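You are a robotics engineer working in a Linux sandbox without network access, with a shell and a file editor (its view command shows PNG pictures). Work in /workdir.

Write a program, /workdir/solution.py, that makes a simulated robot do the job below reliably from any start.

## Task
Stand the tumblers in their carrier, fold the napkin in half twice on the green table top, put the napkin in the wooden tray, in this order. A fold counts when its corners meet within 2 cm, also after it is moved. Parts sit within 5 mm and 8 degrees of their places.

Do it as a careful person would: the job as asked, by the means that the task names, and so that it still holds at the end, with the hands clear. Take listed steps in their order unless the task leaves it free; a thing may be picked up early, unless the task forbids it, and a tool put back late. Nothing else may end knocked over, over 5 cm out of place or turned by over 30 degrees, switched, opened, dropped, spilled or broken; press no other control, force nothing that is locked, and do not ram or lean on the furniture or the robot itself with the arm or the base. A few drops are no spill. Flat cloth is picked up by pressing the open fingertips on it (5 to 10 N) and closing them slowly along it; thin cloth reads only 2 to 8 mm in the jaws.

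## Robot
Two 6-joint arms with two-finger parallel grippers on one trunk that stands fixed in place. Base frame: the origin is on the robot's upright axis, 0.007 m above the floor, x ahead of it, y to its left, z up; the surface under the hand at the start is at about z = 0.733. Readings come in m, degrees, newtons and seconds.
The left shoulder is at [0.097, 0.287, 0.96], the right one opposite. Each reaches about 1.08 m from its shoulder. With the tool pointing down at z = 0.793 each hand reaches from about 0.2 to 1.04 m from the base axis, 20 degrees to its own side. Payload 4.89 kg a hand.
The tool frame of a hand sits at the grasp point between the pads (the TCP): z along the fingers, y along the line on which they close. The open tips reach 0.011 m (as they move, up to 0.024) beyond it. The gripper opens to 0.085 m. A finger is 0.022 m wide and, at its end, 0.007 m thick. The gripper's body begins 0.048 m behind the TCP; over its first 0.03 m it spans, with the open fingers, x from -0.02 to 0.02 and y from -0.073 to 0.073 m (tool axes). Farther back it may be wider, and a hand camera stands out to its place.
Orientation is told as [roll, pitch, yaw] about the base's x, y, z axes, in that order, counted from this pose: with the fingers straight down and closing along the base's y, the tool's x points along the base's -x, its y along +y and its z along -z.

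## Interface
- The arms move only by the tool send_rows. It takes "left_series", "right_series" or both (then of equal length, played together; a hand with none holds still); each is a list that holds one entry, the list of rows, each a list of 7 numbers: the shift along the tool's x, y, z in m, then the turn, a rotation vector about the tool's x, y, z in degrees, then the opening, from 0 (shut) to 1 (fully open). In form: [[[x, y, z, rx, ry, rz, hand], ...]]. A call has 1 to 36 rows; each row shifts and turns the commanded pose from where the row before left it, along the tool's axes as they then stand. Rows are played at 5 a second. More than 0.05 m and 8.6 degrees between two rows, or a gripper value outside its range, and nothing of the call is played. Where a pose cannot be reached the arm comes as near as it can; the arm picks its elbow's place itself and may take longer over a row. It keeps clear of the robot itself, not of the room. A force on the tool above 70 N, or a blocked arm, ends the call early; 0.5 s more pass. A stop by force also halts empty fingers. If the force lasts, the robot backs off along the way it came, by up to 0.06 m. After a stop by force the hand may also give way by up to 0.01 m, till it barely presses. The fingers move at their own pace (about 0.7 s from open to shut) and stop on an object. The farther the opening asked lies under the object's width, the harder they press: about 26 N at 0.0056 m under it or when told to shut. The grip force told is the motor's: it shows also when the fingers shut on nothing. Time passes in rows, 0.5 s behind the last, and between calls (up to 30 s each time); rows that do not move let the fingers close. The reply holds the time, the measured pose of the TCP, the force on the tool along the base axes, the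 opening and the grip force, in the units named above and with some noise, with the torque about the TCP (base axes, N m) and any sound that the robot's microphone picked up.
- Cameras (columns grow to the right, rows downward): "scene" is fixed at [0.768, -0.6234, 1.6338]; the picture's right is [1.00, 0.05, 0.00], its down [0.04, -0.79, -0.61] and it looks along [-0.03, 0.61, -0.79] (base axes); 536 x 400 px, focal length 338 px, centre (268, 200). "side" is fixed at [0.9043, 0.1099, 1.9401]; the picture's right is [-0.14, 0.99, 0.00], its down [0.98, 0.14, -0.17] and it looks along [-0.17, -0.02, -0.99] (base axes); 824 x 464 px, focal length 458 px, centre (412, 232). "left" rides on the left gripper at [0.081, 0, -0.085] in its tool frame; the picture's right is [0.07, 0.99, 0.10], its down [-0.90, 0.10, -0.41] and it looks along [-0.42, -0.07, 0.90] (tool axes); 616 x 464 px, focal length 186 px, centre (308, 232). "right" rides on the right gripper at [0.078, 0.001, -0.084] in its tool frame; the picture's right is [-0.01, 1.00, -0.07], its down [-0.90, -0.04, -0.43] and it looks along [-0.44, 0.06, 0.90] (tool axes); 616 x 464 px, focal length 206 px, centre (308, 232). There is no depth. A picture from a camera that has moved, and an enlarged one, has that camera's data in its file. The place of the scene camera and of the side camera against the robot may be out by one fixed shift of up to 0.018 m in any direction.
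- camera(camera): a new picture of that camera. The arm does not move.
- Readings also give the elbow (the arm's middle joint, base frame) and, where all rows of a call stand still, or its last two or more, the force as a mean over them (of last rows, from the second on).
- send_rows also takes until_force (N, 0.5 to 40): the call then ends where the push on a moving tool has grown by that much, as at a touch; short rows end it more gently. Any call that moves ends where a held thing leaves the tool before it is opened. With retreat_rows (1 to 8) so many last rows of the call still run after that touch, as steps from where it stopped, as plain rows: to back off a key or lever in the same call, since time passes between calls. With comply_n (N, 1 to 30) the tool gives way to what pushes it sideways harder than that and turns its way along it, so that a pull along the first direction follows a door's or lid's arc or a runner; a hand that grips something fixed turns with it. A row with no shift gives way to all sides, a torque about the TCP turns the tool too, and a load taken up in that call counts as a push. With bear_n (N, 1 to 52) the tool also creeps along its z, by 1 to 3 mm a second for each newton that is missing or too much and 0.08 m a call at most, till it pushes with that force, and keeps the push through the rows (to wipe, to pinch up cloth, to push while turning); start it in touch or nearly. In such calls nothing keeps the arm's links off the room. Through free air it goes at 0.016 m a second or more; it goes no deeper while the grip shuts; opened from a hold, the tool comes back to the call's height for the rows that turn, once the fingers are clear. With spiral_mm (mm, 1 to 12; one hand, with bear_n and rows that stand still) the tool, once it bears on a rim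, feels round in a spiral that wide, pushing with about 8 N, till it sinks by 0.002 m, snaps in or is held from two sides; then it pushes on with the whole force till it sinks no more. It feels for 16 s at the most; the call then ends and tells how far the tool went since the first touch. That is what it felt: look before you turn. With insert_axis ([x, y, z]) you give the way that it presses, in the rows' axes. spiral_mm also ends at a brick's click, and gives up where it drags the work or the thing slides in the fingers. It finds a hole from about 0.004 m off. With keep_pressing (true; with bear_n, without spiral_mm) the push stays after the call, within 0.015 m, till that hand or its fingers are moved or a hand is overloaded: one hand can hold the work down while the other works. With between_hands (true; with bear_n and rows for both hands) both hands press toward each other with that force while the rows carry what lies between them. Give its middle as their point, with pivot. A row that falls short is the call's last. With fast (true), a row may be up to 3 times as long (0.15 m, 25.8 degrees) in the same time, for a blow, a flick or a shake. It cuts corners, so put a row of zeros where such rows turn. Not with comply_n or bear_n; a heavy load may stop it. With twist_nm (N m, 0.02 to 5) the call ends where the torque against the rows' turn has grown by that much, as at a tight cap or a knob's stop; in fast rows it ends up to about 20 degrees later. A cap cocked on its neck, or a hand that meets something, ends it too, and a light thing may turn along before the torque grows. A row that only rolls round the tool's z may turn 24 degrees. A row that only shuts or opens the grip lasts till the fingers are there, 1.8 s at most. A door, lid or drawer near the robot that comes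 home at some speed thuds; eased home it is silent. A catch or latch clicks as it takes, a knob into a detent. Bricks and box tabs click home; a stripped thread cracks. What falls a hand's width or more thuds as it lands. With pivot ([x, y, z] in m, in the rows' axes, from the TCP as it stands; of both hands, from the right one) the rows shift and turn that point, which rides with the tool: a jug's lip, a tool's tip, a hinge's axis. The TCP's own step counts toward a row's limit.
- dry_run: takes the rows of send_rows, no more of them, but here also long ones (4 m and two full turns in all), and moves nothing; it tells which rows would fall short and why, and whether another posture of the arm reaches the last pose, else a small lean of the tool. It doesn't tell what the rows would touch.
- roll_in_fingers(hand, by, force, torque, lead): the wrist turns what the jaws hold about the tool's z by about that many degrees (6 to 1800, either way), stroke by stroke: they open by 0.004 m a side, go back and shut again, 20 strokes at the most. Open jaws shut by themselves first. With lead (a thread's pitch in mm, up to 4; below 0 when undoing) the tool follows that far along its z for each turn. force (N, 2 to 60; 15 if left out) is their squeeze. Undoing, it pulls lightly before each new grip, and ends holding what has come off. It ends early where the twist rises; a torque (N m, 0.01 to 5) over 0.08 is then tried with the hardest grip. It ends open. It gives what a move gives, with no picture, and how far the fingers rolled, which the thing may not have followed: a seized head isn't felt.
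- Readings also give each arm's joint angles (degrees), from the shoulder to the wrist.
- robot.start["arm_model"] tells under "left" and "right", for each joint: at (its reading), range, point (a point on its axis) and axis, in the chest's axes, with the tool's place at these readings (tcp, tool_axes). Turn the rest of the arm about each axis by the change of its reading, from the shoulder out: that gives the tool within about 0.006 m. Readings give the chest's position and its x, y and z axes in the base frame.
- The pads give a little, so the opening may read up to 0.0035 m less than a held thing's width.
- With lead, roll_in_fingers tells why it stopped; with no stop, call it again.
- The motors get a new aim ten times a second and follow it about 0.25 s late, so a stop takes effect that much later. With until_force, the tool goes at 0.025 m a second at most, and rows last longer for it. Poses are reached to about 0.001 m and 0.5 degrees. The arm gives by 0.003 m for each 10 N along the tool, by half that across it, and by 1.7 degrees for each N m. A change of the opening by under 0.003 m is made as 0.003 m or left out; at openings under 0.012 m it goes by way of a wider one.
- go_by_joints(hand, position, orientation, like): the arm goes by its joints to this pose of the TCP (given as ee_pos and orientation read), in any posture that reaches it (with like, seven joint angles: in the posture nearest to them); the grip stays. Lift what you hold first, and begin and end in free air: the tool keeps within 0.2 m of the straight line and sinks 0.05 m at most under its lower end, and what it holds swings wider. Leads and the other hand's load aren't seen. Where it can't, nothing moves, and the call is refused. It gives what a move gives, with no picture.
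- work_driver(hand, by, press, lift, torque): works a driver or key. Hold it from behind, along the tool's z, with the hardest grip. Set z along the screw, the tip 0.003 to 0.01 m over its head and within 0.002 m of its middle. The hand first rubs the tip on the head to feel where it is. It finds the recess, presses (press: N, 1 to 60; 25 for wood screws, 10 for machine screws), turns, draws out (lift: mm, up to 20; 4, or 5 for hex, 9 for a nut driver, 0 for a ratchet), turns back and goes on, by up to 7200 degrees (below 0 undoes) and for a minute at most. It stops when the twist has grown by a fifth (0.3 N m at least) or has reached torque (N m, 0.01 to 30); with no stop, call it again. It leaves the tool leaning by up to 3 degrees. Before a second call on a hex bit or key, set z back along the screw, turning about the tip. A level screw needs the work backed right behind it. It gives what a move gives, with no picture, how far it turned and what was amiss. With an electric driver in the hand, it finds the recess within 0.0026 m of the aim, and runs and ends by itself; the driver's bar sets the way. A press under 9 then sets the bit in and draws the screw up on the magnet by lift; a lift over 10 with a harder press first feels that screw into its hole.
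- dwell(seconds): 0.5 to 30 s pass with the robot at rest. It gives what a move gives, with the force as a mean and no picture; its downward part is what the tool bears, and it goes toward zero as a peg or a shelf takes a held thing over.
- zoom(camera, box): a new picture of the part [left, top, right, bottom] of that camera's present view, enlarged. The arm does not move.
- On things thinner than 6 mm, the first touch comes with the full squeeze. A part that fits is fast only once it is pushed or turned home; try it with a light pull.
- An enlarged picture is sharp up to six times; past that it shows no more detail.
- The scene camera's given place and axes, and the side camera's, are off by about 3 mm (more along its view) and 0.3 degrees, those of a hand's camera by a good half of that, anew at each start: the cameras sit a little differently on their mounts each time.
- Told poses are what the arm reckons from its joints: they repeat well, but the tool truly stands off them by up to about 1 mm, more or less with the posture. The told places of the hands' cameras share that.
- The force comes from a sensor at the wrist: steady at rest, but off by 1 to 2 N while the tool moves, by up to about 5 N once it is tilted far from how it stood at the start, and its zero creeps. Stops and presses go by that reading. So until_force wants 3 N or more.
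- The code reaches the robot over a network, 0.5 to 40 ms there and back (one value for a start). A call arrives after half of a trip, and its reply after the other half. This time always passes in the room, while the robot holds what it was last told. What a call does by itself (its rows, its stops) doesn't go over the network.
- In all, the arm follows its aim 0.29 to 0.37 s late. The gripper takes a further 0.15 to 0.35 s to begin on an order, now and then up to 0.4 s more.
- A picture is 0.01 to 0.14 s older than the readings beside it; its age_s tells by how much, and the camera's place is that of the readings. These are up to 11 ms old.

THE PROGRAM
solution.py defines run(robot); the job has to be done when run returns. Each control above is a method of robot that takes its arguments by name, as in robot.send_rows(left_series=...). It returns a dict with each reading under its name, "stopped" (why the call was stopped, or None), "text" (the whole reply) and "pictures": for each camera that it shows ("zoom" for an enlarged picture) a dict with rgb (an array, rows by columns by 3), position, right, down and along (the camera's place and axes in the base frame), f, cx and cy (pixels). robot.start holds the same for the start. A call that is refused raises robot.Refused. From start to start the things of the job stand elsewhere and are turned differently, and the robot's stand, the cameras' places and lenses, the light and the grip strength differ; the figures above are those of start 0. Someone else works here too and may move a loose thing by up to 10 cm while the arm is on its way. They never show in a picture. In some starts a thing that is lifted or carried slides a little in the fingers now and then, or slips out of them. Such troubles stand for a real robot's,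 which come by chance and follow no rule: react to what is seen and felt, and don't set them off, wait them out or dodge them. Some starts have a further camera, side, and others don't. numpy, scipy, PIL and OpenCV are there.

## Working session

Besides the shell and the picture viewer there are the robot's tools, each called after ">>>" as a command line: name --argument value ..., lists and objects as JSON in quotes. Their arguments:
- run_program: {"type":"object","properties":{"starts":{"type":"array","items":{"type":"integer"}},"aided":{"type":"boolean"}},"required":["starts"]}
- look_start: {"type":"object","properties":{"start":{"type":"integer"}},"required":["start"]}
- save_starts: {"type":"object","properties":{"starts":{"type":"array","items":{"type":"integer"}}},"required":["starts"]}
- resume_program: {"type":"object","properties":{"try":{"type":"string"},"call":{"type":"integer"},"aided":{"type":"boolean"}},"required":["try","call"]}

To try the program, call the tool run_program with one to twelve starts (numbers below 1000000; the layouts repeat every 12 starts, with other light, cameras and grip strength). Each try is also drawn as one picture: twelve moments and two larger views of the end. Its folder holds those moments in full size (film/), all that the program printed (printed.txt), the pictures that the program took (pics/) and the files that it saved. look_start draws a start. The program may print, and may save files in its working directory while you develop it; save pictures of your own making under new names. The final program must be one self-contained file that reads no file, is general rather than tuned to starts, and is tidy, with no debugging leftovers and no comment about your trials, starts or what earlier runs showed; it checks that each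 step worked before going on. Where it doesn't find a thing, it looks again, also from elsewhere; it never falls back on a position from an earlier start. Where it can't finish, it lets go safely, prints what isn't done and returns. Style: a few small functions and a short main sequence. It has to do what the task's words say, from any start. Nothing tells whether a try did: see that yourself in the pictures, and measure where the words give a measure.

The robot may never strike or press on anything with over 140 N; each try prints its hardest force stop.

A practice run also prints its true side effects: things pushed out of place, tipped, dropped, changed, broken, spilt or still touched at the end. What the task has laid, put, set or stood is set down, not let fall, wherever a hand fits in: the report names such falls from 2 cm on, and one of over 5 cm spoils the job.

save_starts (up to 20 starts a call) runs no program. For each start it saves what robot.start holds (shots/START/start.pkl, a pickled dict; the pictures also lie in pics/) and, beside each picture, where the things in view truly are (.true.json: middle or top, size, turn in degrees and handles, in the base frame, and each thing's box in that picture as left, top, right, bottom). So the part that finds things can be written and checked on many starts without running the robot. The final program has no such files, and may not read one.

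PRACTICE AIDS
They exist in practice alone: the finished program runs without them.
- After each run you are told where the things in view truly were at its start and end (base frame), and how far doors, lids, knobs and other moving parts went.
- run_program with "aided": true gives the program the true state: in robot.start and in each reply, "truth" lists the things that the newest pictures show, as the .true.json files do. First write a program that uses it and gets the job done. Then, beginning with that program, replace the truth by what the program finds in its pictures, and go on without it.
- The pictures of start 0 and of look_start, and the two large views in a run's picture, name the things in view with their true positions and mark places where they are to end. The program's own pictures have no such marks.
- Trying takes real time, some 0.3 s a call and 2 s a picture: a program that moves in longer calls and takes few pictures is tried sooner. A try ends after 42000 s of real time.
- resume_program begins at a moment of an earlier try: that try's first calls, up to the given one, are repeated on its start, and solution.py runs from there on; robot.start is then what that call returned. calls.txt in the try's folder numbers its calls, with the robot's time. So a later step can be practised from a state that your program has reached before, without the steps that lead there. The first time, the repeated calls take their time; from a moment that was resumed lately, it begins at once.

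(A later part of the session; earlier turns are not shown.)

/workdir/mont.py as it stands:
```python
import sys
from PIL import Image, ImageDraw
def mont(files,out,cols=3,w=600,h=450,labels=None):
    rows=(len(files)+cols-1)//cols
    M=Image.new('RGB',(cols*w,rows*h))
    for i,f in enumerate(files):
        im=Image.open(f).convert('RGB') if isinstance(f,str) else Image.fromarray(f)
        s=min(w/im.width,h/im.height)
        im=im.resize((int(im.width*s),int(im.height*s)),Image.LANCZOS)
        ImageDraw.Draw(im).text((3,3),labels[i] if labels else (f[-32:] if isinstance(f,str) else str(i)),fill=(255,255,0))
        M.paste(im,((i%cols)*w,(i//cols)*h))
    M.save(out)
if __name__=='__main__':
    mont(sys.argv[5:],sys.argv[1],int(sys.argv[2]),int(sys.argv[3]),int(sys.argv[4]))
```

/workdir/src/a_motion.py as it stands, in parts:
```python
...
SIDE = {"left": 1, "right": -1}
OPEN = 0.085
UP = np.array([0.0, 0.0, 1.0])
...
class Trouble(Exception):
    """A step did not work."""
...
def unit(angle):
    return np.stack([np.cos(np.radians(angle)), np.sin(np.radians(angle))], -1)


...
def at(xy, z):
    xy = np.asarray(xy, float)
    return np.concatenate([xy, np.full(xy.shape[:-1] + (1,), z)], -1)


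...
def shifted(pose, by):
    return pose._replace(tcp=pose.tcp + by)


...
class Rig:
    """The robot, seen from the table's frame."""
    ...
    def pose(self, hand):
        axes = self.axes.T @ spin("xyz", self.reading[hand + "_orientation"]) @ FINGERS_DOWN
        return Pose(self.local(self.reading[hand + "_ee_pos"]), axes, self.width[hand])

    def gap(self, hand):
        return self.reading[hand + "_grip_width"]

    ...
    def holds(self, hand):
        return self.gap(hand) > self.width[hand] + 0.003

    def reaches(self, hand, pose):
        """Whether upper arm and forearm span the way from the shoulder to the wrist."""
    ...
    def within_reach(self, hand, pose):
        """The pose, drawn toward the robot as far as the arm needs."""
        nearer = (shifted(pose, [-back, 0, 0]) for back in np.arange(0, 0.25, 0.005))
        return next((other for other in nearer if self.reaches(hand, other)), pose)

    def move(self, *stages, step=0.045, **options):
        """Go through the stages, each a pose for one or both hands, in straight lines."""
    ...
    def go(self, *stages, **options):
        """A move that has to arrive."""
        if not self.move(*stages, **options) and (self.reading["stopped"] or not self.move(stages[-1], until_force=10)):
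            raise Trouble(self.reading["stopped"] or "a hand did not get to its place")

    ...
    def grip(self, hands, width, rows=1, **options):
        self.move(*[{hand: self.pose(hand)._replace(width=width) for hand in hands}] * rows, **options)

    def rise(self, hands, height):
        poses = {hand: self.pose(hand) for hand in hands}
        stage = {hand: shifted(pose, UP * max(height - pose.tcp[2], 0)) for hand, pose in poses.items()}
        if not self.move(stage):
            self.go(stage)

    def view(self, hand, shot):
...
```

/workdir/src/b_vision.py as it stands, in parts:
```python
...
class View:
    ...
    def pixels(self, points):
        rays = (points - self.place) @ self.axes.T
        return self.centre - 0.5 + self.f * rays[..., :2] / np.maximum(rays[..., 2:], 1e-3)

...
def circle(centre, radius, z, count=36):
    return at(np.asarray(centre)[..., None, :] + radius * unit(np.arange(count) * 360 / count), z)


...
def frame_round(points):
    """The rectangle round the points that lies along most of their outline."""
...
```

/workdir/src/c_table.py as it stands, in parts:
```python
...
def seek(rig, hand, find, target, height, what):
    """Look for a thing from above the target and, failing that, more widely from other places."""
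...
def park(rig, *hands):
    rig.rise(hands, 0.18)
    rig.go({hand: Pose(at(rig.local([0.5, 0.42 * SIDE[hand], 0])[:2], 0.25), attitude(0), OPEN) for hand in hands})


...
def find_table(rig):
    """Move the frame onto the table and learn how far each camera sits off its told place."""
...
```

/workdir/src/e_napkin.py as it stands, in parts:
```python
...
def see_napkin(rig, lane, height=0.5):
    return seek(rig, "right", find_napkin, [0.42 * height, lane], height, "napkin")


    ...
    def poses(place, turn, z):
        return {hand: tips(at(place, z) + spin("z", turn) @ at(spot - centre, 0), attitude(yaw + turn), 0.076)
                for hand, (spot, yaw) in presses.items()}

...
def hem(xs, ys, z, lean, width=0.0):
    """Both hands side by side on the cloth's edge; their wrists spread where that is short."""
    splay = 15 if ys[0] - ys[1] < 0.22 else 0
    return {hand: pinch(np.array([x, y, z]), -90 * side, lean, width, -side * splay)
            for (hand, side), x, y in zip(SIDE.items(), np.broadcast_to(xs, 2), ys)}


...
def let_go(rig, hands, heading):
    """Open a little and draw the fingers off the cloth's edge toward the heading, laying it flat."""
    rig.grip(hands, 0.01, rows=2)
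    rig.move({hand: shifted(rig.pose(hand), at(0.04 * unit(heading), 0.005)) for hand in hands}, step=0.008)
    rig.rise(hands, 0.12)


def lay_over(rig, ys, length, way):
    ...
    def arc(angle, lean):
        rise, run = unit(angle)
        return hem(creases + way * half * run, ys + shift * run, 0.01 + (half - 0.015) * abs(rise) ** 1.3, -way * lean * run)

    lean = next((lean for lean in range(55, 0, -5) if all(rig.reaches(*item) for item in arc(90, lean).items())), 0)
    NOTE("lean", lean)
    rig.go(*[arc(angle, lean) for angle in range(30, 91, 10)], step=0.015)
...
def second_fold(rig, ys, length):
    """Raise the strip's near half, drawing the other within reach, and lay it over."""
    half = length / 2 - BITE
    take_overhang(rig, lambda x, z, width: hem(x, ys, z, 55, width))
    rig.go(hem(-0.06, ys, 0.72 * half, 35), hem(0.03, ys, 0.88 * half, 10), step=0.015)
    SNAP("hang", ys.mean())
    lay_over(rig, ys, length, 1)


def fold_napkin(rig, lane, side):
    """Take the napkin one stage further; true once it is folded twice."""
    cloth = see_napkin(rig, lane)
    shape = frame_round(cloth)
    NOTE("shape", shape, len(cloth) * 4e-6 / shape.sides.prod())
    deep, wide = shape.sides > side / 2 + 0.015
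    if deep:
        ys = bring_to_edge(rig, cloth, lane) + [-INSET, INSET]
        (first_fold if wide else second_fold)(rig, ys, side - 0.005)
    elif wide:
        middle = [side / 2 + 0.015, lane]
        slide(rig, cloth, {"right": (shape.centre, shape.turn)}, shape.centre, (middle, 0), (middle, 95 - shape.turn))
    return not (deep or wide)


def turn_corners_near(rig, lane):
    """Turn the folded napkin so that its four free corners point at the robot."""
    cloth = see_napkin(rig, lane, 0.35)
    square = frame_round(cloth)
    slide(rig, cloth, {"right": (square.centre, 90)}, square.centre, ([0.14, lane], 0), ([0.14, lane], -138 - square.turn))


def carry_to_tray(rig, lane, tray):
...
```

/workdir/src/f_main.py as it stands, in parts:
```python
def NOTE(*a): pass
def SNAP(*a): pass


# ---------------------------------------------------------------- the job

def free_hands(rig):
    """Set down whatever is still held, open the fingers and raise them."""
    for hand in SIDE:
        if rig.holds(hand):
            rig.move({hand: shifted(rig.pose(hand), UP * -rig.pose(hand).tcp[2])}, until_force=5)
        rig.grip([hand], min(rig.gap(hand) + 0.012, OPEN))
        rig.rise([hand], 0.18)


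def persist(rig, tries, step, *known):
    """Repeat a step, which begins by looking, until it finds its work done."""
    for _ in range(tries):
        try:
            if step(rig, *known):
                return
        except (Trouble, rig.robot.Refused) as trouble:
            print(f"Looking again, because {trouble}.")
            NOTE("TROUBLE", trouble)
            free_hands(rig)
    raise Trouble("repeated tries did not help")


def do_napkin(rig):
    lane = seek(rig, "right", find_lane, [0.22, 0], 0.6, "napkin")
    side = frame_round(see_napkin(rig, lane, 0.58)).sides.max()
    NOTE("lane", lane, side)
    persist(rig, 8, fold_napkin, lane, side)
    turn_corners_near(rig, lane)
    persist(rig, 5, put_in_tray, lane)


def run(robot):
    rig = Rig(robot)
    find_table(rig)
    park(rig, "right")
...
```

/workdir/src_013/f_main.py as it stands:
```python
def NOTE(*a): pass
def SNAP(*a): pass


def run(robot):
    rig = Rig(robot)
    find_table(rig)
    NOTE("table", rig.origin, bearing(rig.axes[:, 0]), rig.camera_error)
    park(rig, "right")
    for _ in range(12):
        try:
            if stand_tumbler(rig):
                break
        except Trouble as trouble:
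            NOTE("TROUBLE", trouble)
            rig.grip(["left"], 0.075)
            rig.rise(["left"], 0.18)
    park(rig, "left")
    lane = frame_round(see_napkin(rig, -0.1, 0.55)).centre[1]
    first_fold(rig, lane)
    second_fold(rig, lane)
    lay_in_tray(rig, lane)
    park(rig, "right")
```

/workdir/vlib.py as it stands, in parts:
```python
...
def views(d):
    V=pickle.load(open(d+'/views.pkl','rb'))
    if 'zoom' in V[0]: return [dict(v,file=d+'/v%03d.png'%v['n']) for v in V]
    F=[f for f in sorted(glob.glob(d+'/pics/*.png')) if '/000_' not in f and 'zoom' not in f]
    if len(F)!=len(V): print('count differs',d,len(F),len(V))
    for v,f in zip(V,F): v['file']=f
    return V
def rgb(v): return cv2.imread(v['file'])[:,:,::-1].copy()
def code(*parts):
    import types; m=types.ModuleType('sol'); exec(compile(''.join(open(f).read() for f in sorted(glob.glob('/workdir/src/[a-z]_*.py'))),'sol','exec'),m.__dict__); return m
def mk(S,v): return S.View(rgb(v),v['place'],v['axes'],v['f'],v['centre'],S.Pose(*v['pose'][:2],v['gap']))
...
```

View /workdir/v/a.png

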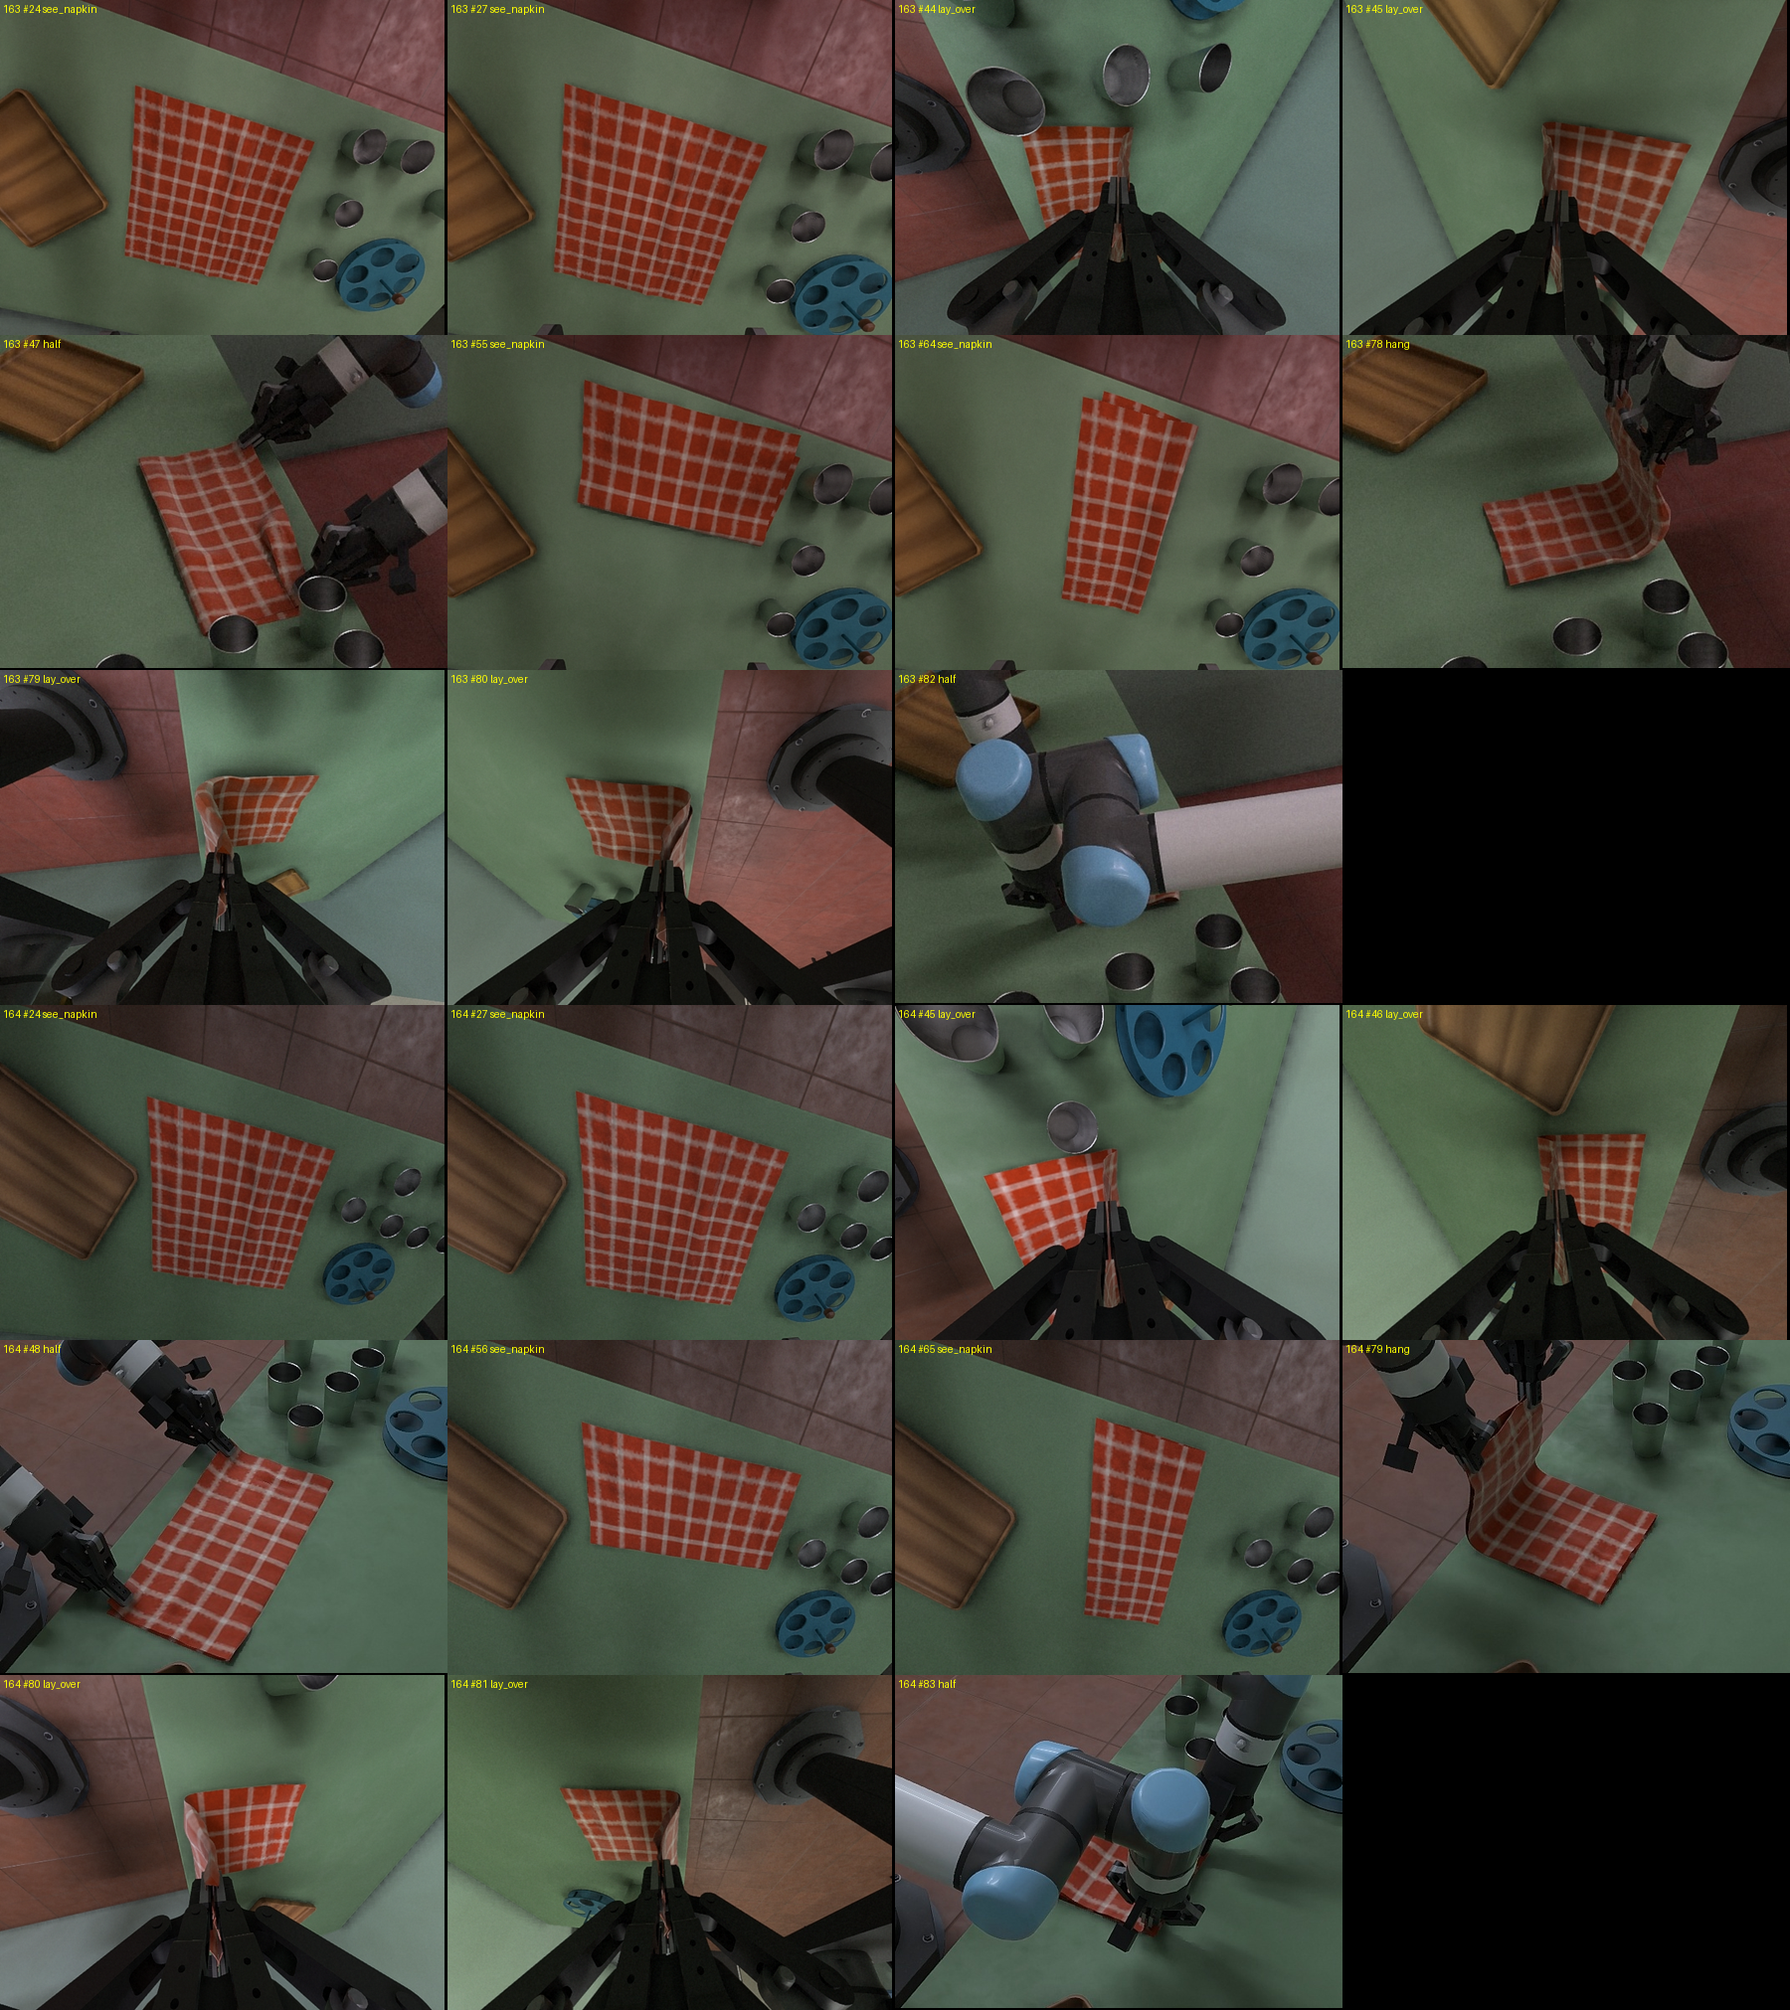

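```bash
cd /workdir && cat vlib.py | sed -n 1,60p | cut -c1-200; cat > /tmp/c.py <<'E'
from vlib import *
from mont import mont
S=code(); ims=[]
for d,ns in (('runs/016_start163',(44,45)),('runs/016_start164',(45,46))):
  for v in views(d):
    if v['n'] in ns:
        V=mk(S,v); im=rgb(v)[:,:,::-1].copy()
        P=v['truth']['napkin'][0]['own_corners']
        for p in V.pixels(P): cv2.circle(im,tuple(int(round(x)) for x in p),3,(255,255,0),1)
        E=V.pixels(np.array([[0,y,0] for y in np.arange(-.6,.6,.02)]))
        for p in E:
            if abs(p).max()<2000: cv2.circle(im,tuple(int(round(x)) for x in p),1,(0,255,255),-1)
        ims.append(im); print(v['n'],V.place,V.f)
mont(ims,'v/a.png',2,616,464,['']*4)
E
PYTHONPATH=. python3 /tmp/c.py
```

```text
import numpy as np, cv2, json, glob, pickle
np.set_printoptions(precision=4,suppress=True,linewidth=200)
def load(f):
    f=f.replace('.png','').replace('.json','')
    d=json.load(open(f+'.json')); d={k:(np.array(v) if isinstance(v,list) else v) for k,v in d.items()}
    d['rgb']=cv2.imread(f+'.png')[:,:,::-1].copy(); return d
def proj(pic,P):
    d=np.asarray(P,float)-pic['position']; z=d@pic['along']
    return np.stack([pic['cx']+pic['f']*(d@pic['right'])/z-0.5,pic['cy']+pic['f']*(d@pic['down'])/z-0.5],-1)
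def rect(pic,c,z,half,res):
    n=int(2*half/res); a=(np.arange(n)-n/2+.5)*res
    X,Y=np.meshgrid(c[0]+a,c[1]+a,indexing='ij')
    uv=proj(pic,np.stack([X,Y,np.full_like(X,z)],-1)).astype(np.float32)
    return cv2.remap(pic['rgb'],uv[...,0],uv[...,1],cv2.INTER_CUBIC)
def truth(s):
    out={}
    for f in sorted(glob.glob('shots/%d/pics/*.true.json'%s)):
        for t in json.load(open(f))['things']:
            k=(t['name'],tuple(t.get('centre',t.get('top'))))
            out[k]=t
    return list(out.values())
def named(T,n): return [t for t in T if t['name']==n]
def views(d):
    V=pickle.load(open(d+'/views.pkl','rb'))
    if 'zoom' in V[0]: return [dict(v,file=d+'/v%03d.png'%v['n']) for v in V]
    F=[f for f in sorted(glob.glob(d+'/pics/*.png')) if '/000_' not in f and 'zoom' not in f]
    if len(F)!=len(V): print('count differs',d,len(F),len(V))
    for v,f in zip(V,F): v['file']=f
    return V
def rgb(v): return cv2.imread(v['file'])[:,:,::-1].copy()
def code(*parts):
    import types; m=types.ModuleType('sol'); exec(compile(''.join(open(f).read() for f in sorted(glob.glob('/workdir/src/[a-z]_*.py'))),'sol','exec'),m.__dict__); return m
def mk(S,v): return S.View(rgb(v),v['place'],v['axes'],v['f'],v['centre'],S.Pose(*v['pose'][:2],v['gap']))
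def shotview(S,s,h):
    d=pickle.load(open('/workdir/shots/%d/start.pkl'%s,'rb')); T=truth(s); tb=named(T,'green table top')[0]
    class R: start=d; camera=staticmethod(lambda camera:d)
    rig=S.Rig(R); rig.axes=S.spin('z',tb['yaw']+90); rig.origin=tb['top']-rig.axes[:,0]*0.36
    return rig,rig.look(h),T,d['pictures'][h]['rgb']Traceback (most recent call last):
  File "/tmp/c.py", line 1, in <module>
    from vlib import *
  File "/workdir/vlib.py", line 1, in <module>
    import numpy as np, cv2, json, glob, pickle
ModuleNotFoundError: No module named 'cv2'
```

View /workdir/v/a.png

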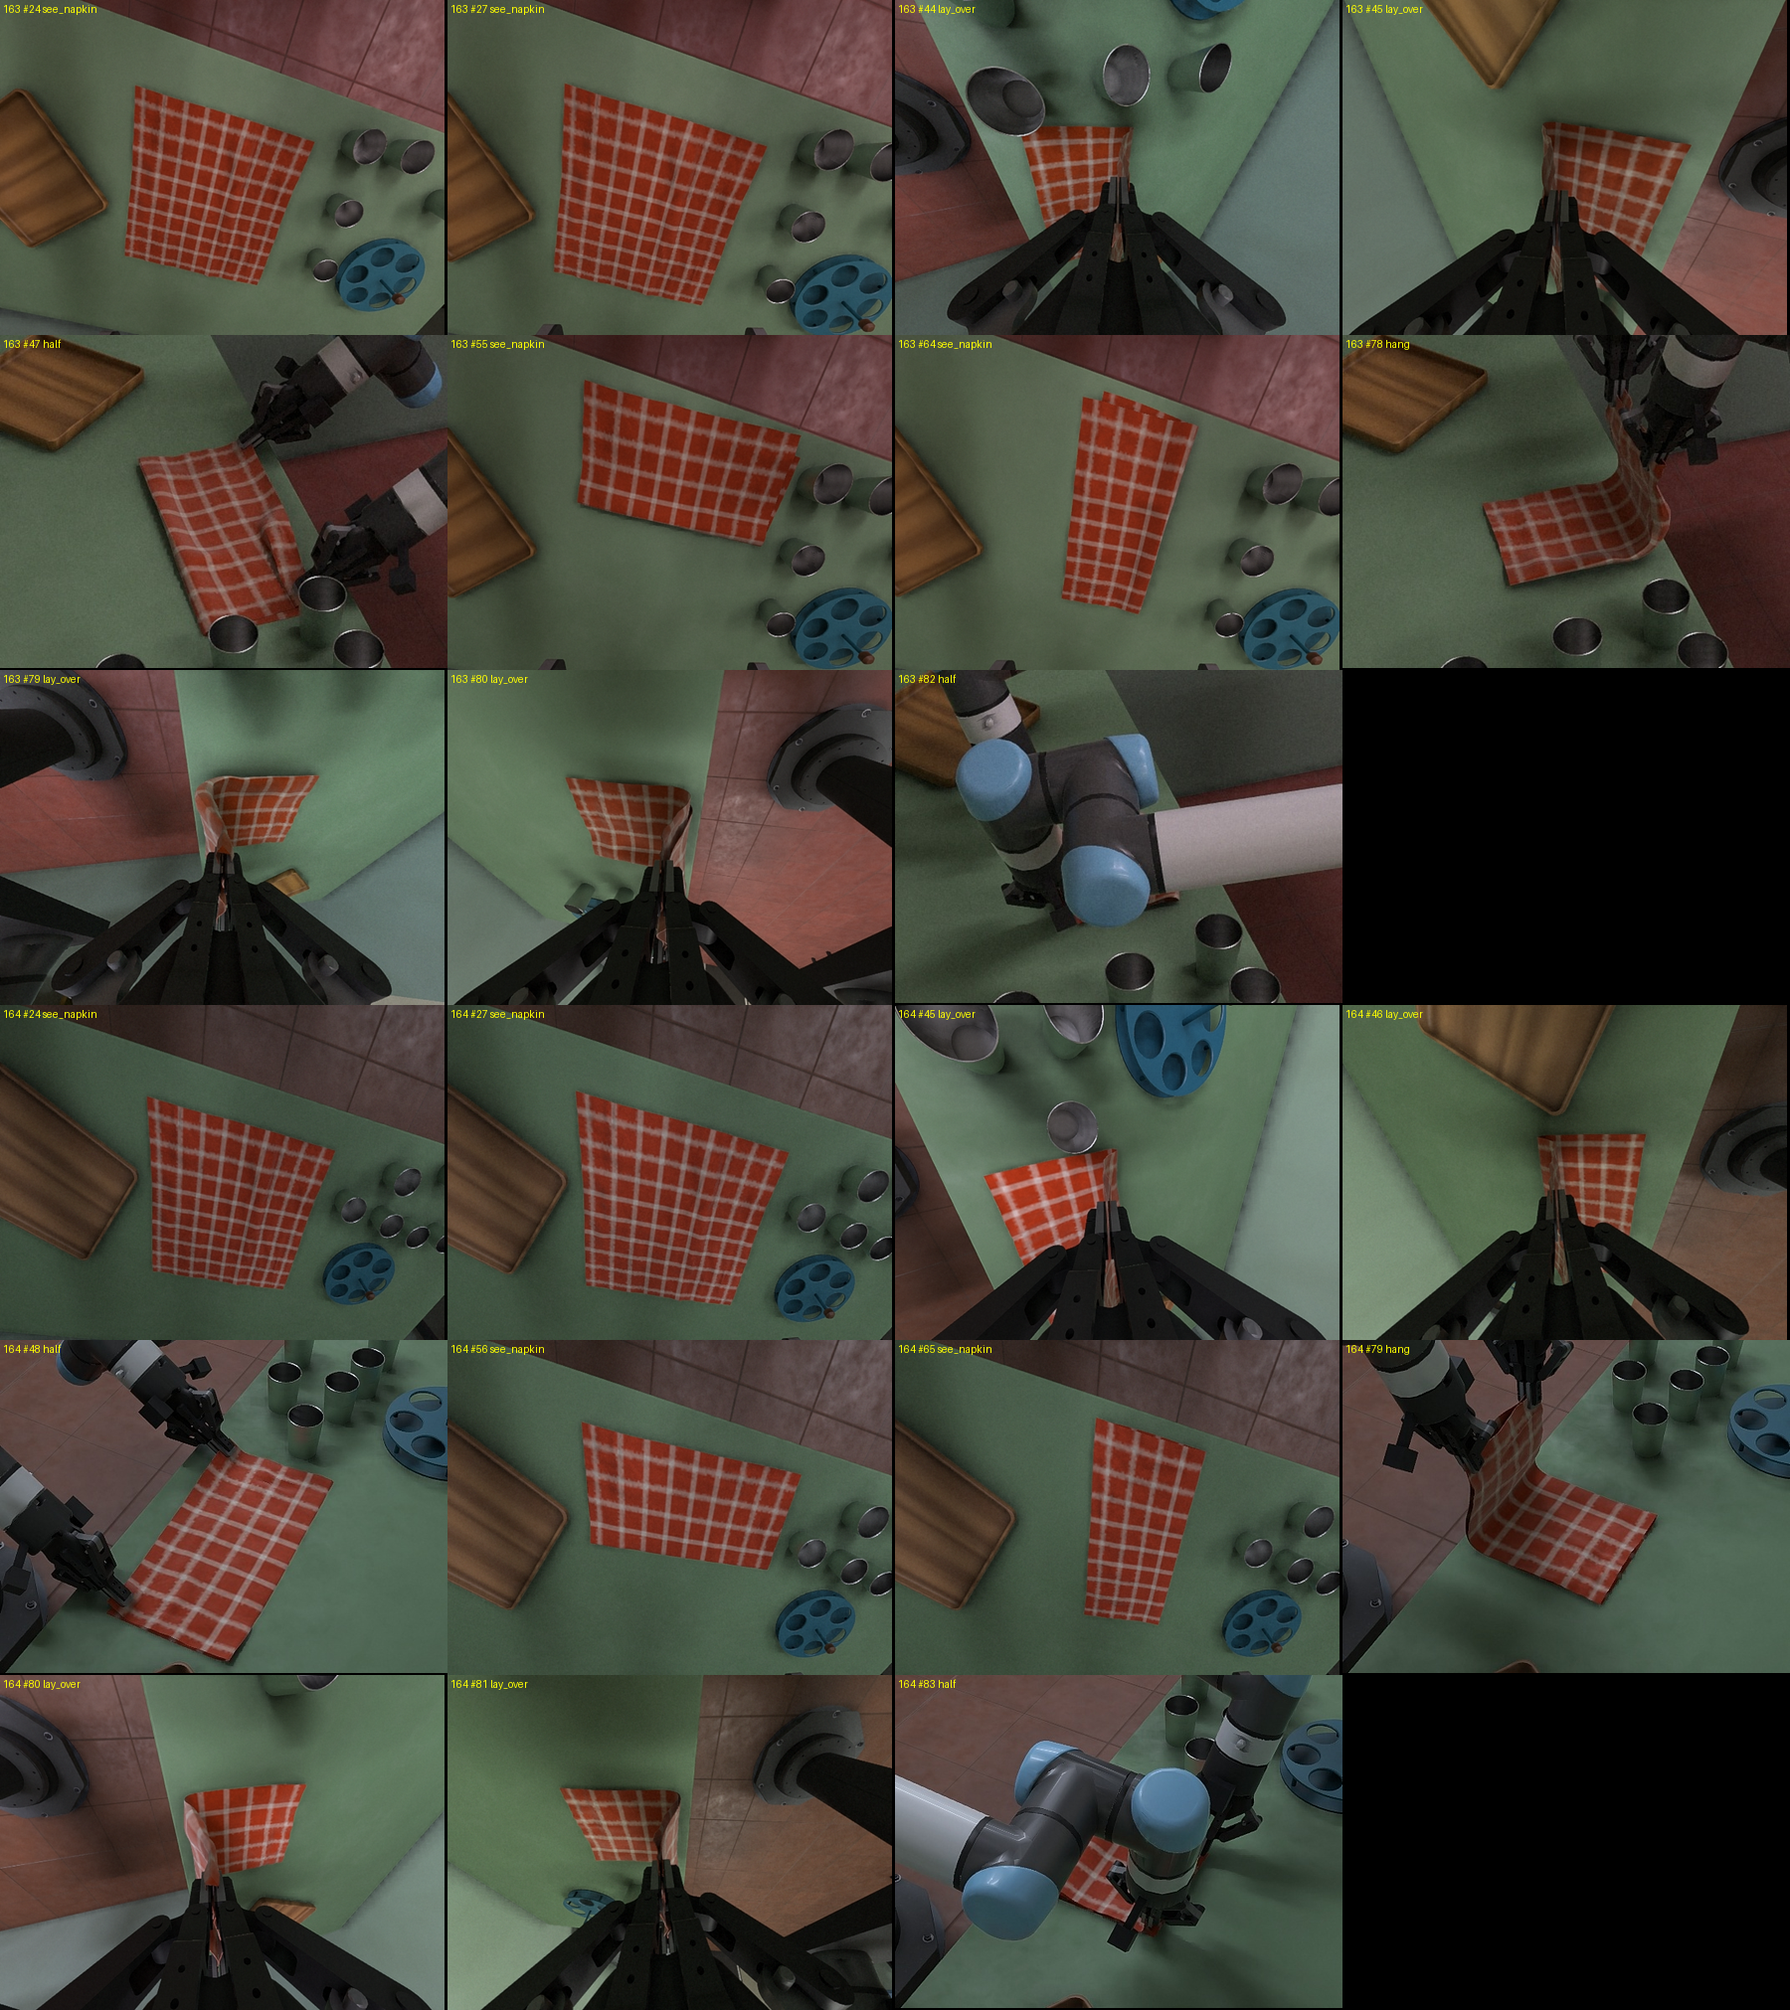

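```bash
cd /workdir && python3 - < /tmp/c.py && echo ok
```

```text
44 [0.1042 0.1423 0.2322] 186.1
45 [ 0.1005 -0.3311  0.2325] 214.1
45 [0.1083 0.2324 0.2397] 218.2
46 [ 0.1061 -0.2331  0.2355] 197.3
ok
```

View /workdir/v/a.png

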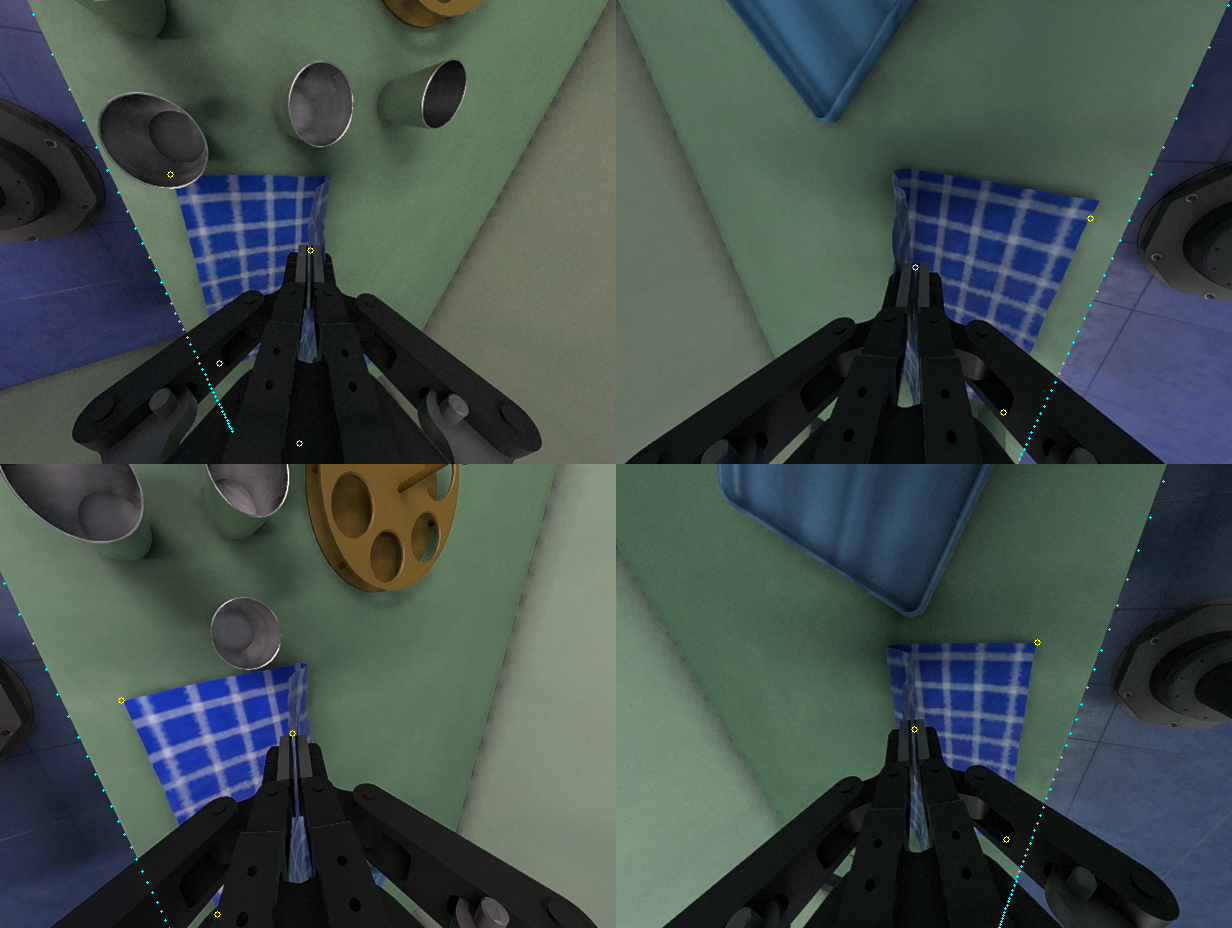

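```bash
cd /workdir && python3 - <<'E'
import cv2,numpy as np
a=cv2.imread('runs/016_start163/v045.png')[150:330,260:500]
b=cv2.imread('runs/016_start163/d047_half.jpg')[130:440,150:563]
c=cv2.imread('runs/016_start163/v027.png')[100:440,130:583]
cv2.imwrite('v/a.png',np.hstack([cv2.resize(x,(600,450),interpolation=cv2.INTER_CUBIC) for x in (a,b,c)]))
E
```

```text
(no output)
```

View /workdir/v/a.png

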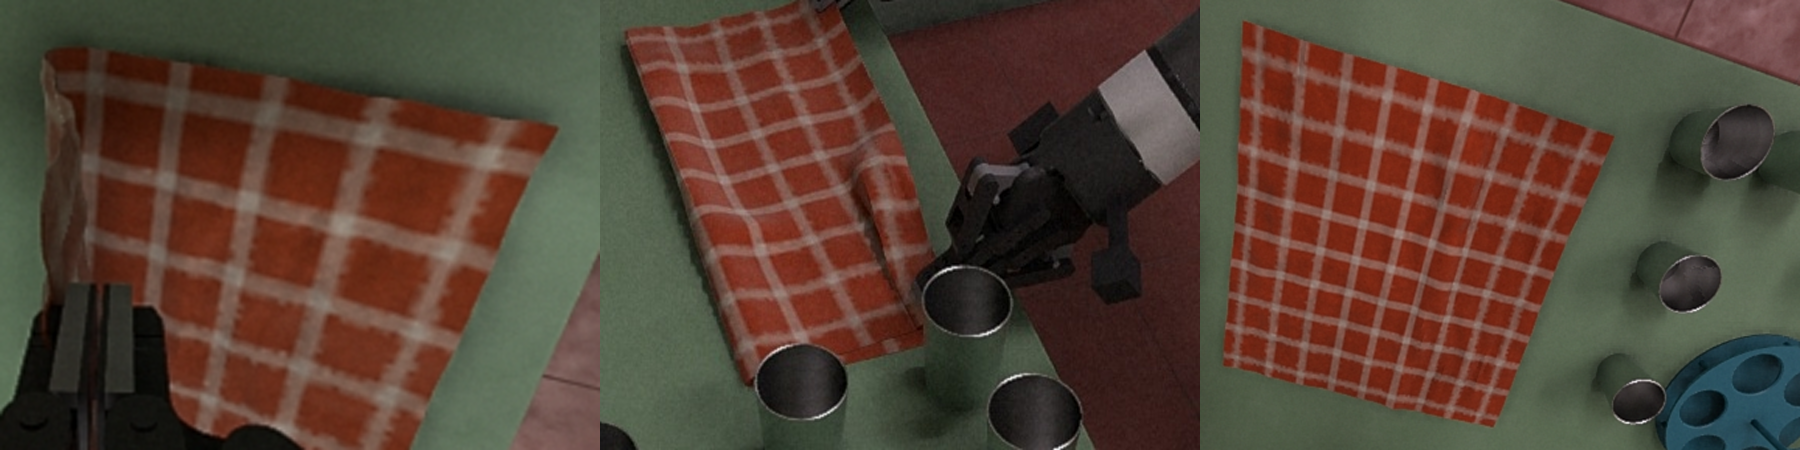

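```bash
cd /workdir && python3 - <<'E'
import re
def sub(f,a,b):
    s=open(f).read(); assert s.count(a)==1,(f,a,s.count(a)); open(f,'w').write(s.replace(a,b))
sub('src/a_motion.py','''        stage = {hand: shifted(pose, UP * max(height - pose.tcp[2], 0)) for hand, pose in poses.items()}
        if not self.move(stage):
            self.go(stage)
''','''        stage = {hand: self.within_reach(hand, shifted(pose, UP * max(height - pose.tcp[2], 0))) for hand, pose in poses.items()}
        if not self.move(stage):
            self.move(stage)
''')
f='src/e_napkin.py'
sub(f,'''    """Open a little and draw the fingers off the cloth's edge toward the heading, laying it flat."""
    rig.grip(hands, 0.01, rows=2)
    rig.move({hand: shifted(rig.pose(hand), at(0.04 * unit(heading), 0.005)) for hand in hands}, step=0.008)
''','''    """Open the fingers and draw the lower one out from under the cloth's edge, toward the heading."""
    rig.grip(hands, 0.03, rows=2)
    rig.move({hand: shifted(rig.pose(hand), at(0.02 * unit(heading), 0.012)) for hand in hands}, step=0.008)
''')
sub(f,'''0.01 + (half - 0.015) * abs(rise) ** 1.3, -way * lean * run)

    lean = next((lean for lean in range(55, 0, -5) if all(rig.reaches(*item) for item in arc(90, lean).items())), 0)
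''','''0.015 + (half - 0.02) * abs(rise) ** 1.3, -way * lean * run)

    lean = next((lean for lean in range(30, 0, -5) if all(rig.reaches(*item) for item in arc(90, lean + 5).items())), 0)
''')
sub(f,'''hem(-0.06, ys, 0.72 * half, 35), hem(0.03, ys, 0.88 * half, 10)''','''hem(-0.08, ys, 0.72 * half, 35), hem(0.015, ys, 0.88 * half, 10)''')
sub(f,'''(rig, ys, side - 0.005)''','''(rig, ys, side)''')
sub(f,'''([0.14, lane], -138 - square.turn))
''','''([0.14, lane], -138 - square.turn))
    return True
''')
open('src/f_main.py','w').write('''def NOTE(*a): pass
def SNAP(*a): pass


# ---------------------------------------------------------------- the job

def free_hands(rig):
    """Set down whatever is still held, open the fingers and raise them."""
    for hand in SIDE:
        if rig.holds(hand):
            rig.move({hand: shifted(rig.pose(hand), UP * -rig.pose(hand).tcp[2])}, until_force=5)
        rig.grip([hand], min(rig.gap(hand) + 0.012, OPEN))
        rig.rise([hand], 0.18)


def persist(rig, step, *known):
    """Repeat a step, which begins by looking, until it finds its work done; then park the hands."""
    failures = 0
    for _ in range(24):
        try:
            if step(rig, *known):
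                return park(rig, *SIDE)
            failures = 0
        except (Trouble, rig.robot.Refused) as trouble:
            failures += 1
            if failures == 5:
                raise
            print(f"Looking again, because {trouble}.")
            NOTE("TROUBLE", trouble)
            free_hands(rig)
    raise Trouble("repeated tries did not help")


def run(robot):
    rig, undone = Rig(robot), ["the tumblers", "the folds", "the napkin in the tray"]
    try:
        find_table(rig)
        park(rig, "right")
        persist(rig, stand_tumbler)
        undone.pop(0)
        lane = seek(rig, "right", find_lane, [0.22, 0], 0.6, "napkin")
        side = frame_round(see_napkin(rig, lane, 0.58)).sides.min()
        NOTE("lane", lane, side)
        persist(rig, fold_napkin, lane, side)
        undone.pop(0)
        persist(rig, turn_corners_near, lane)
        persist(rig, put_in_tray, lane)
    except (Trouble, robot.Refused) as trouble:
        print(f"Not done, because {trouble}: {', '.join(undone)}.")
        free_hands(rig)
''')
E
./build.sh
```

```text
(no output)
```

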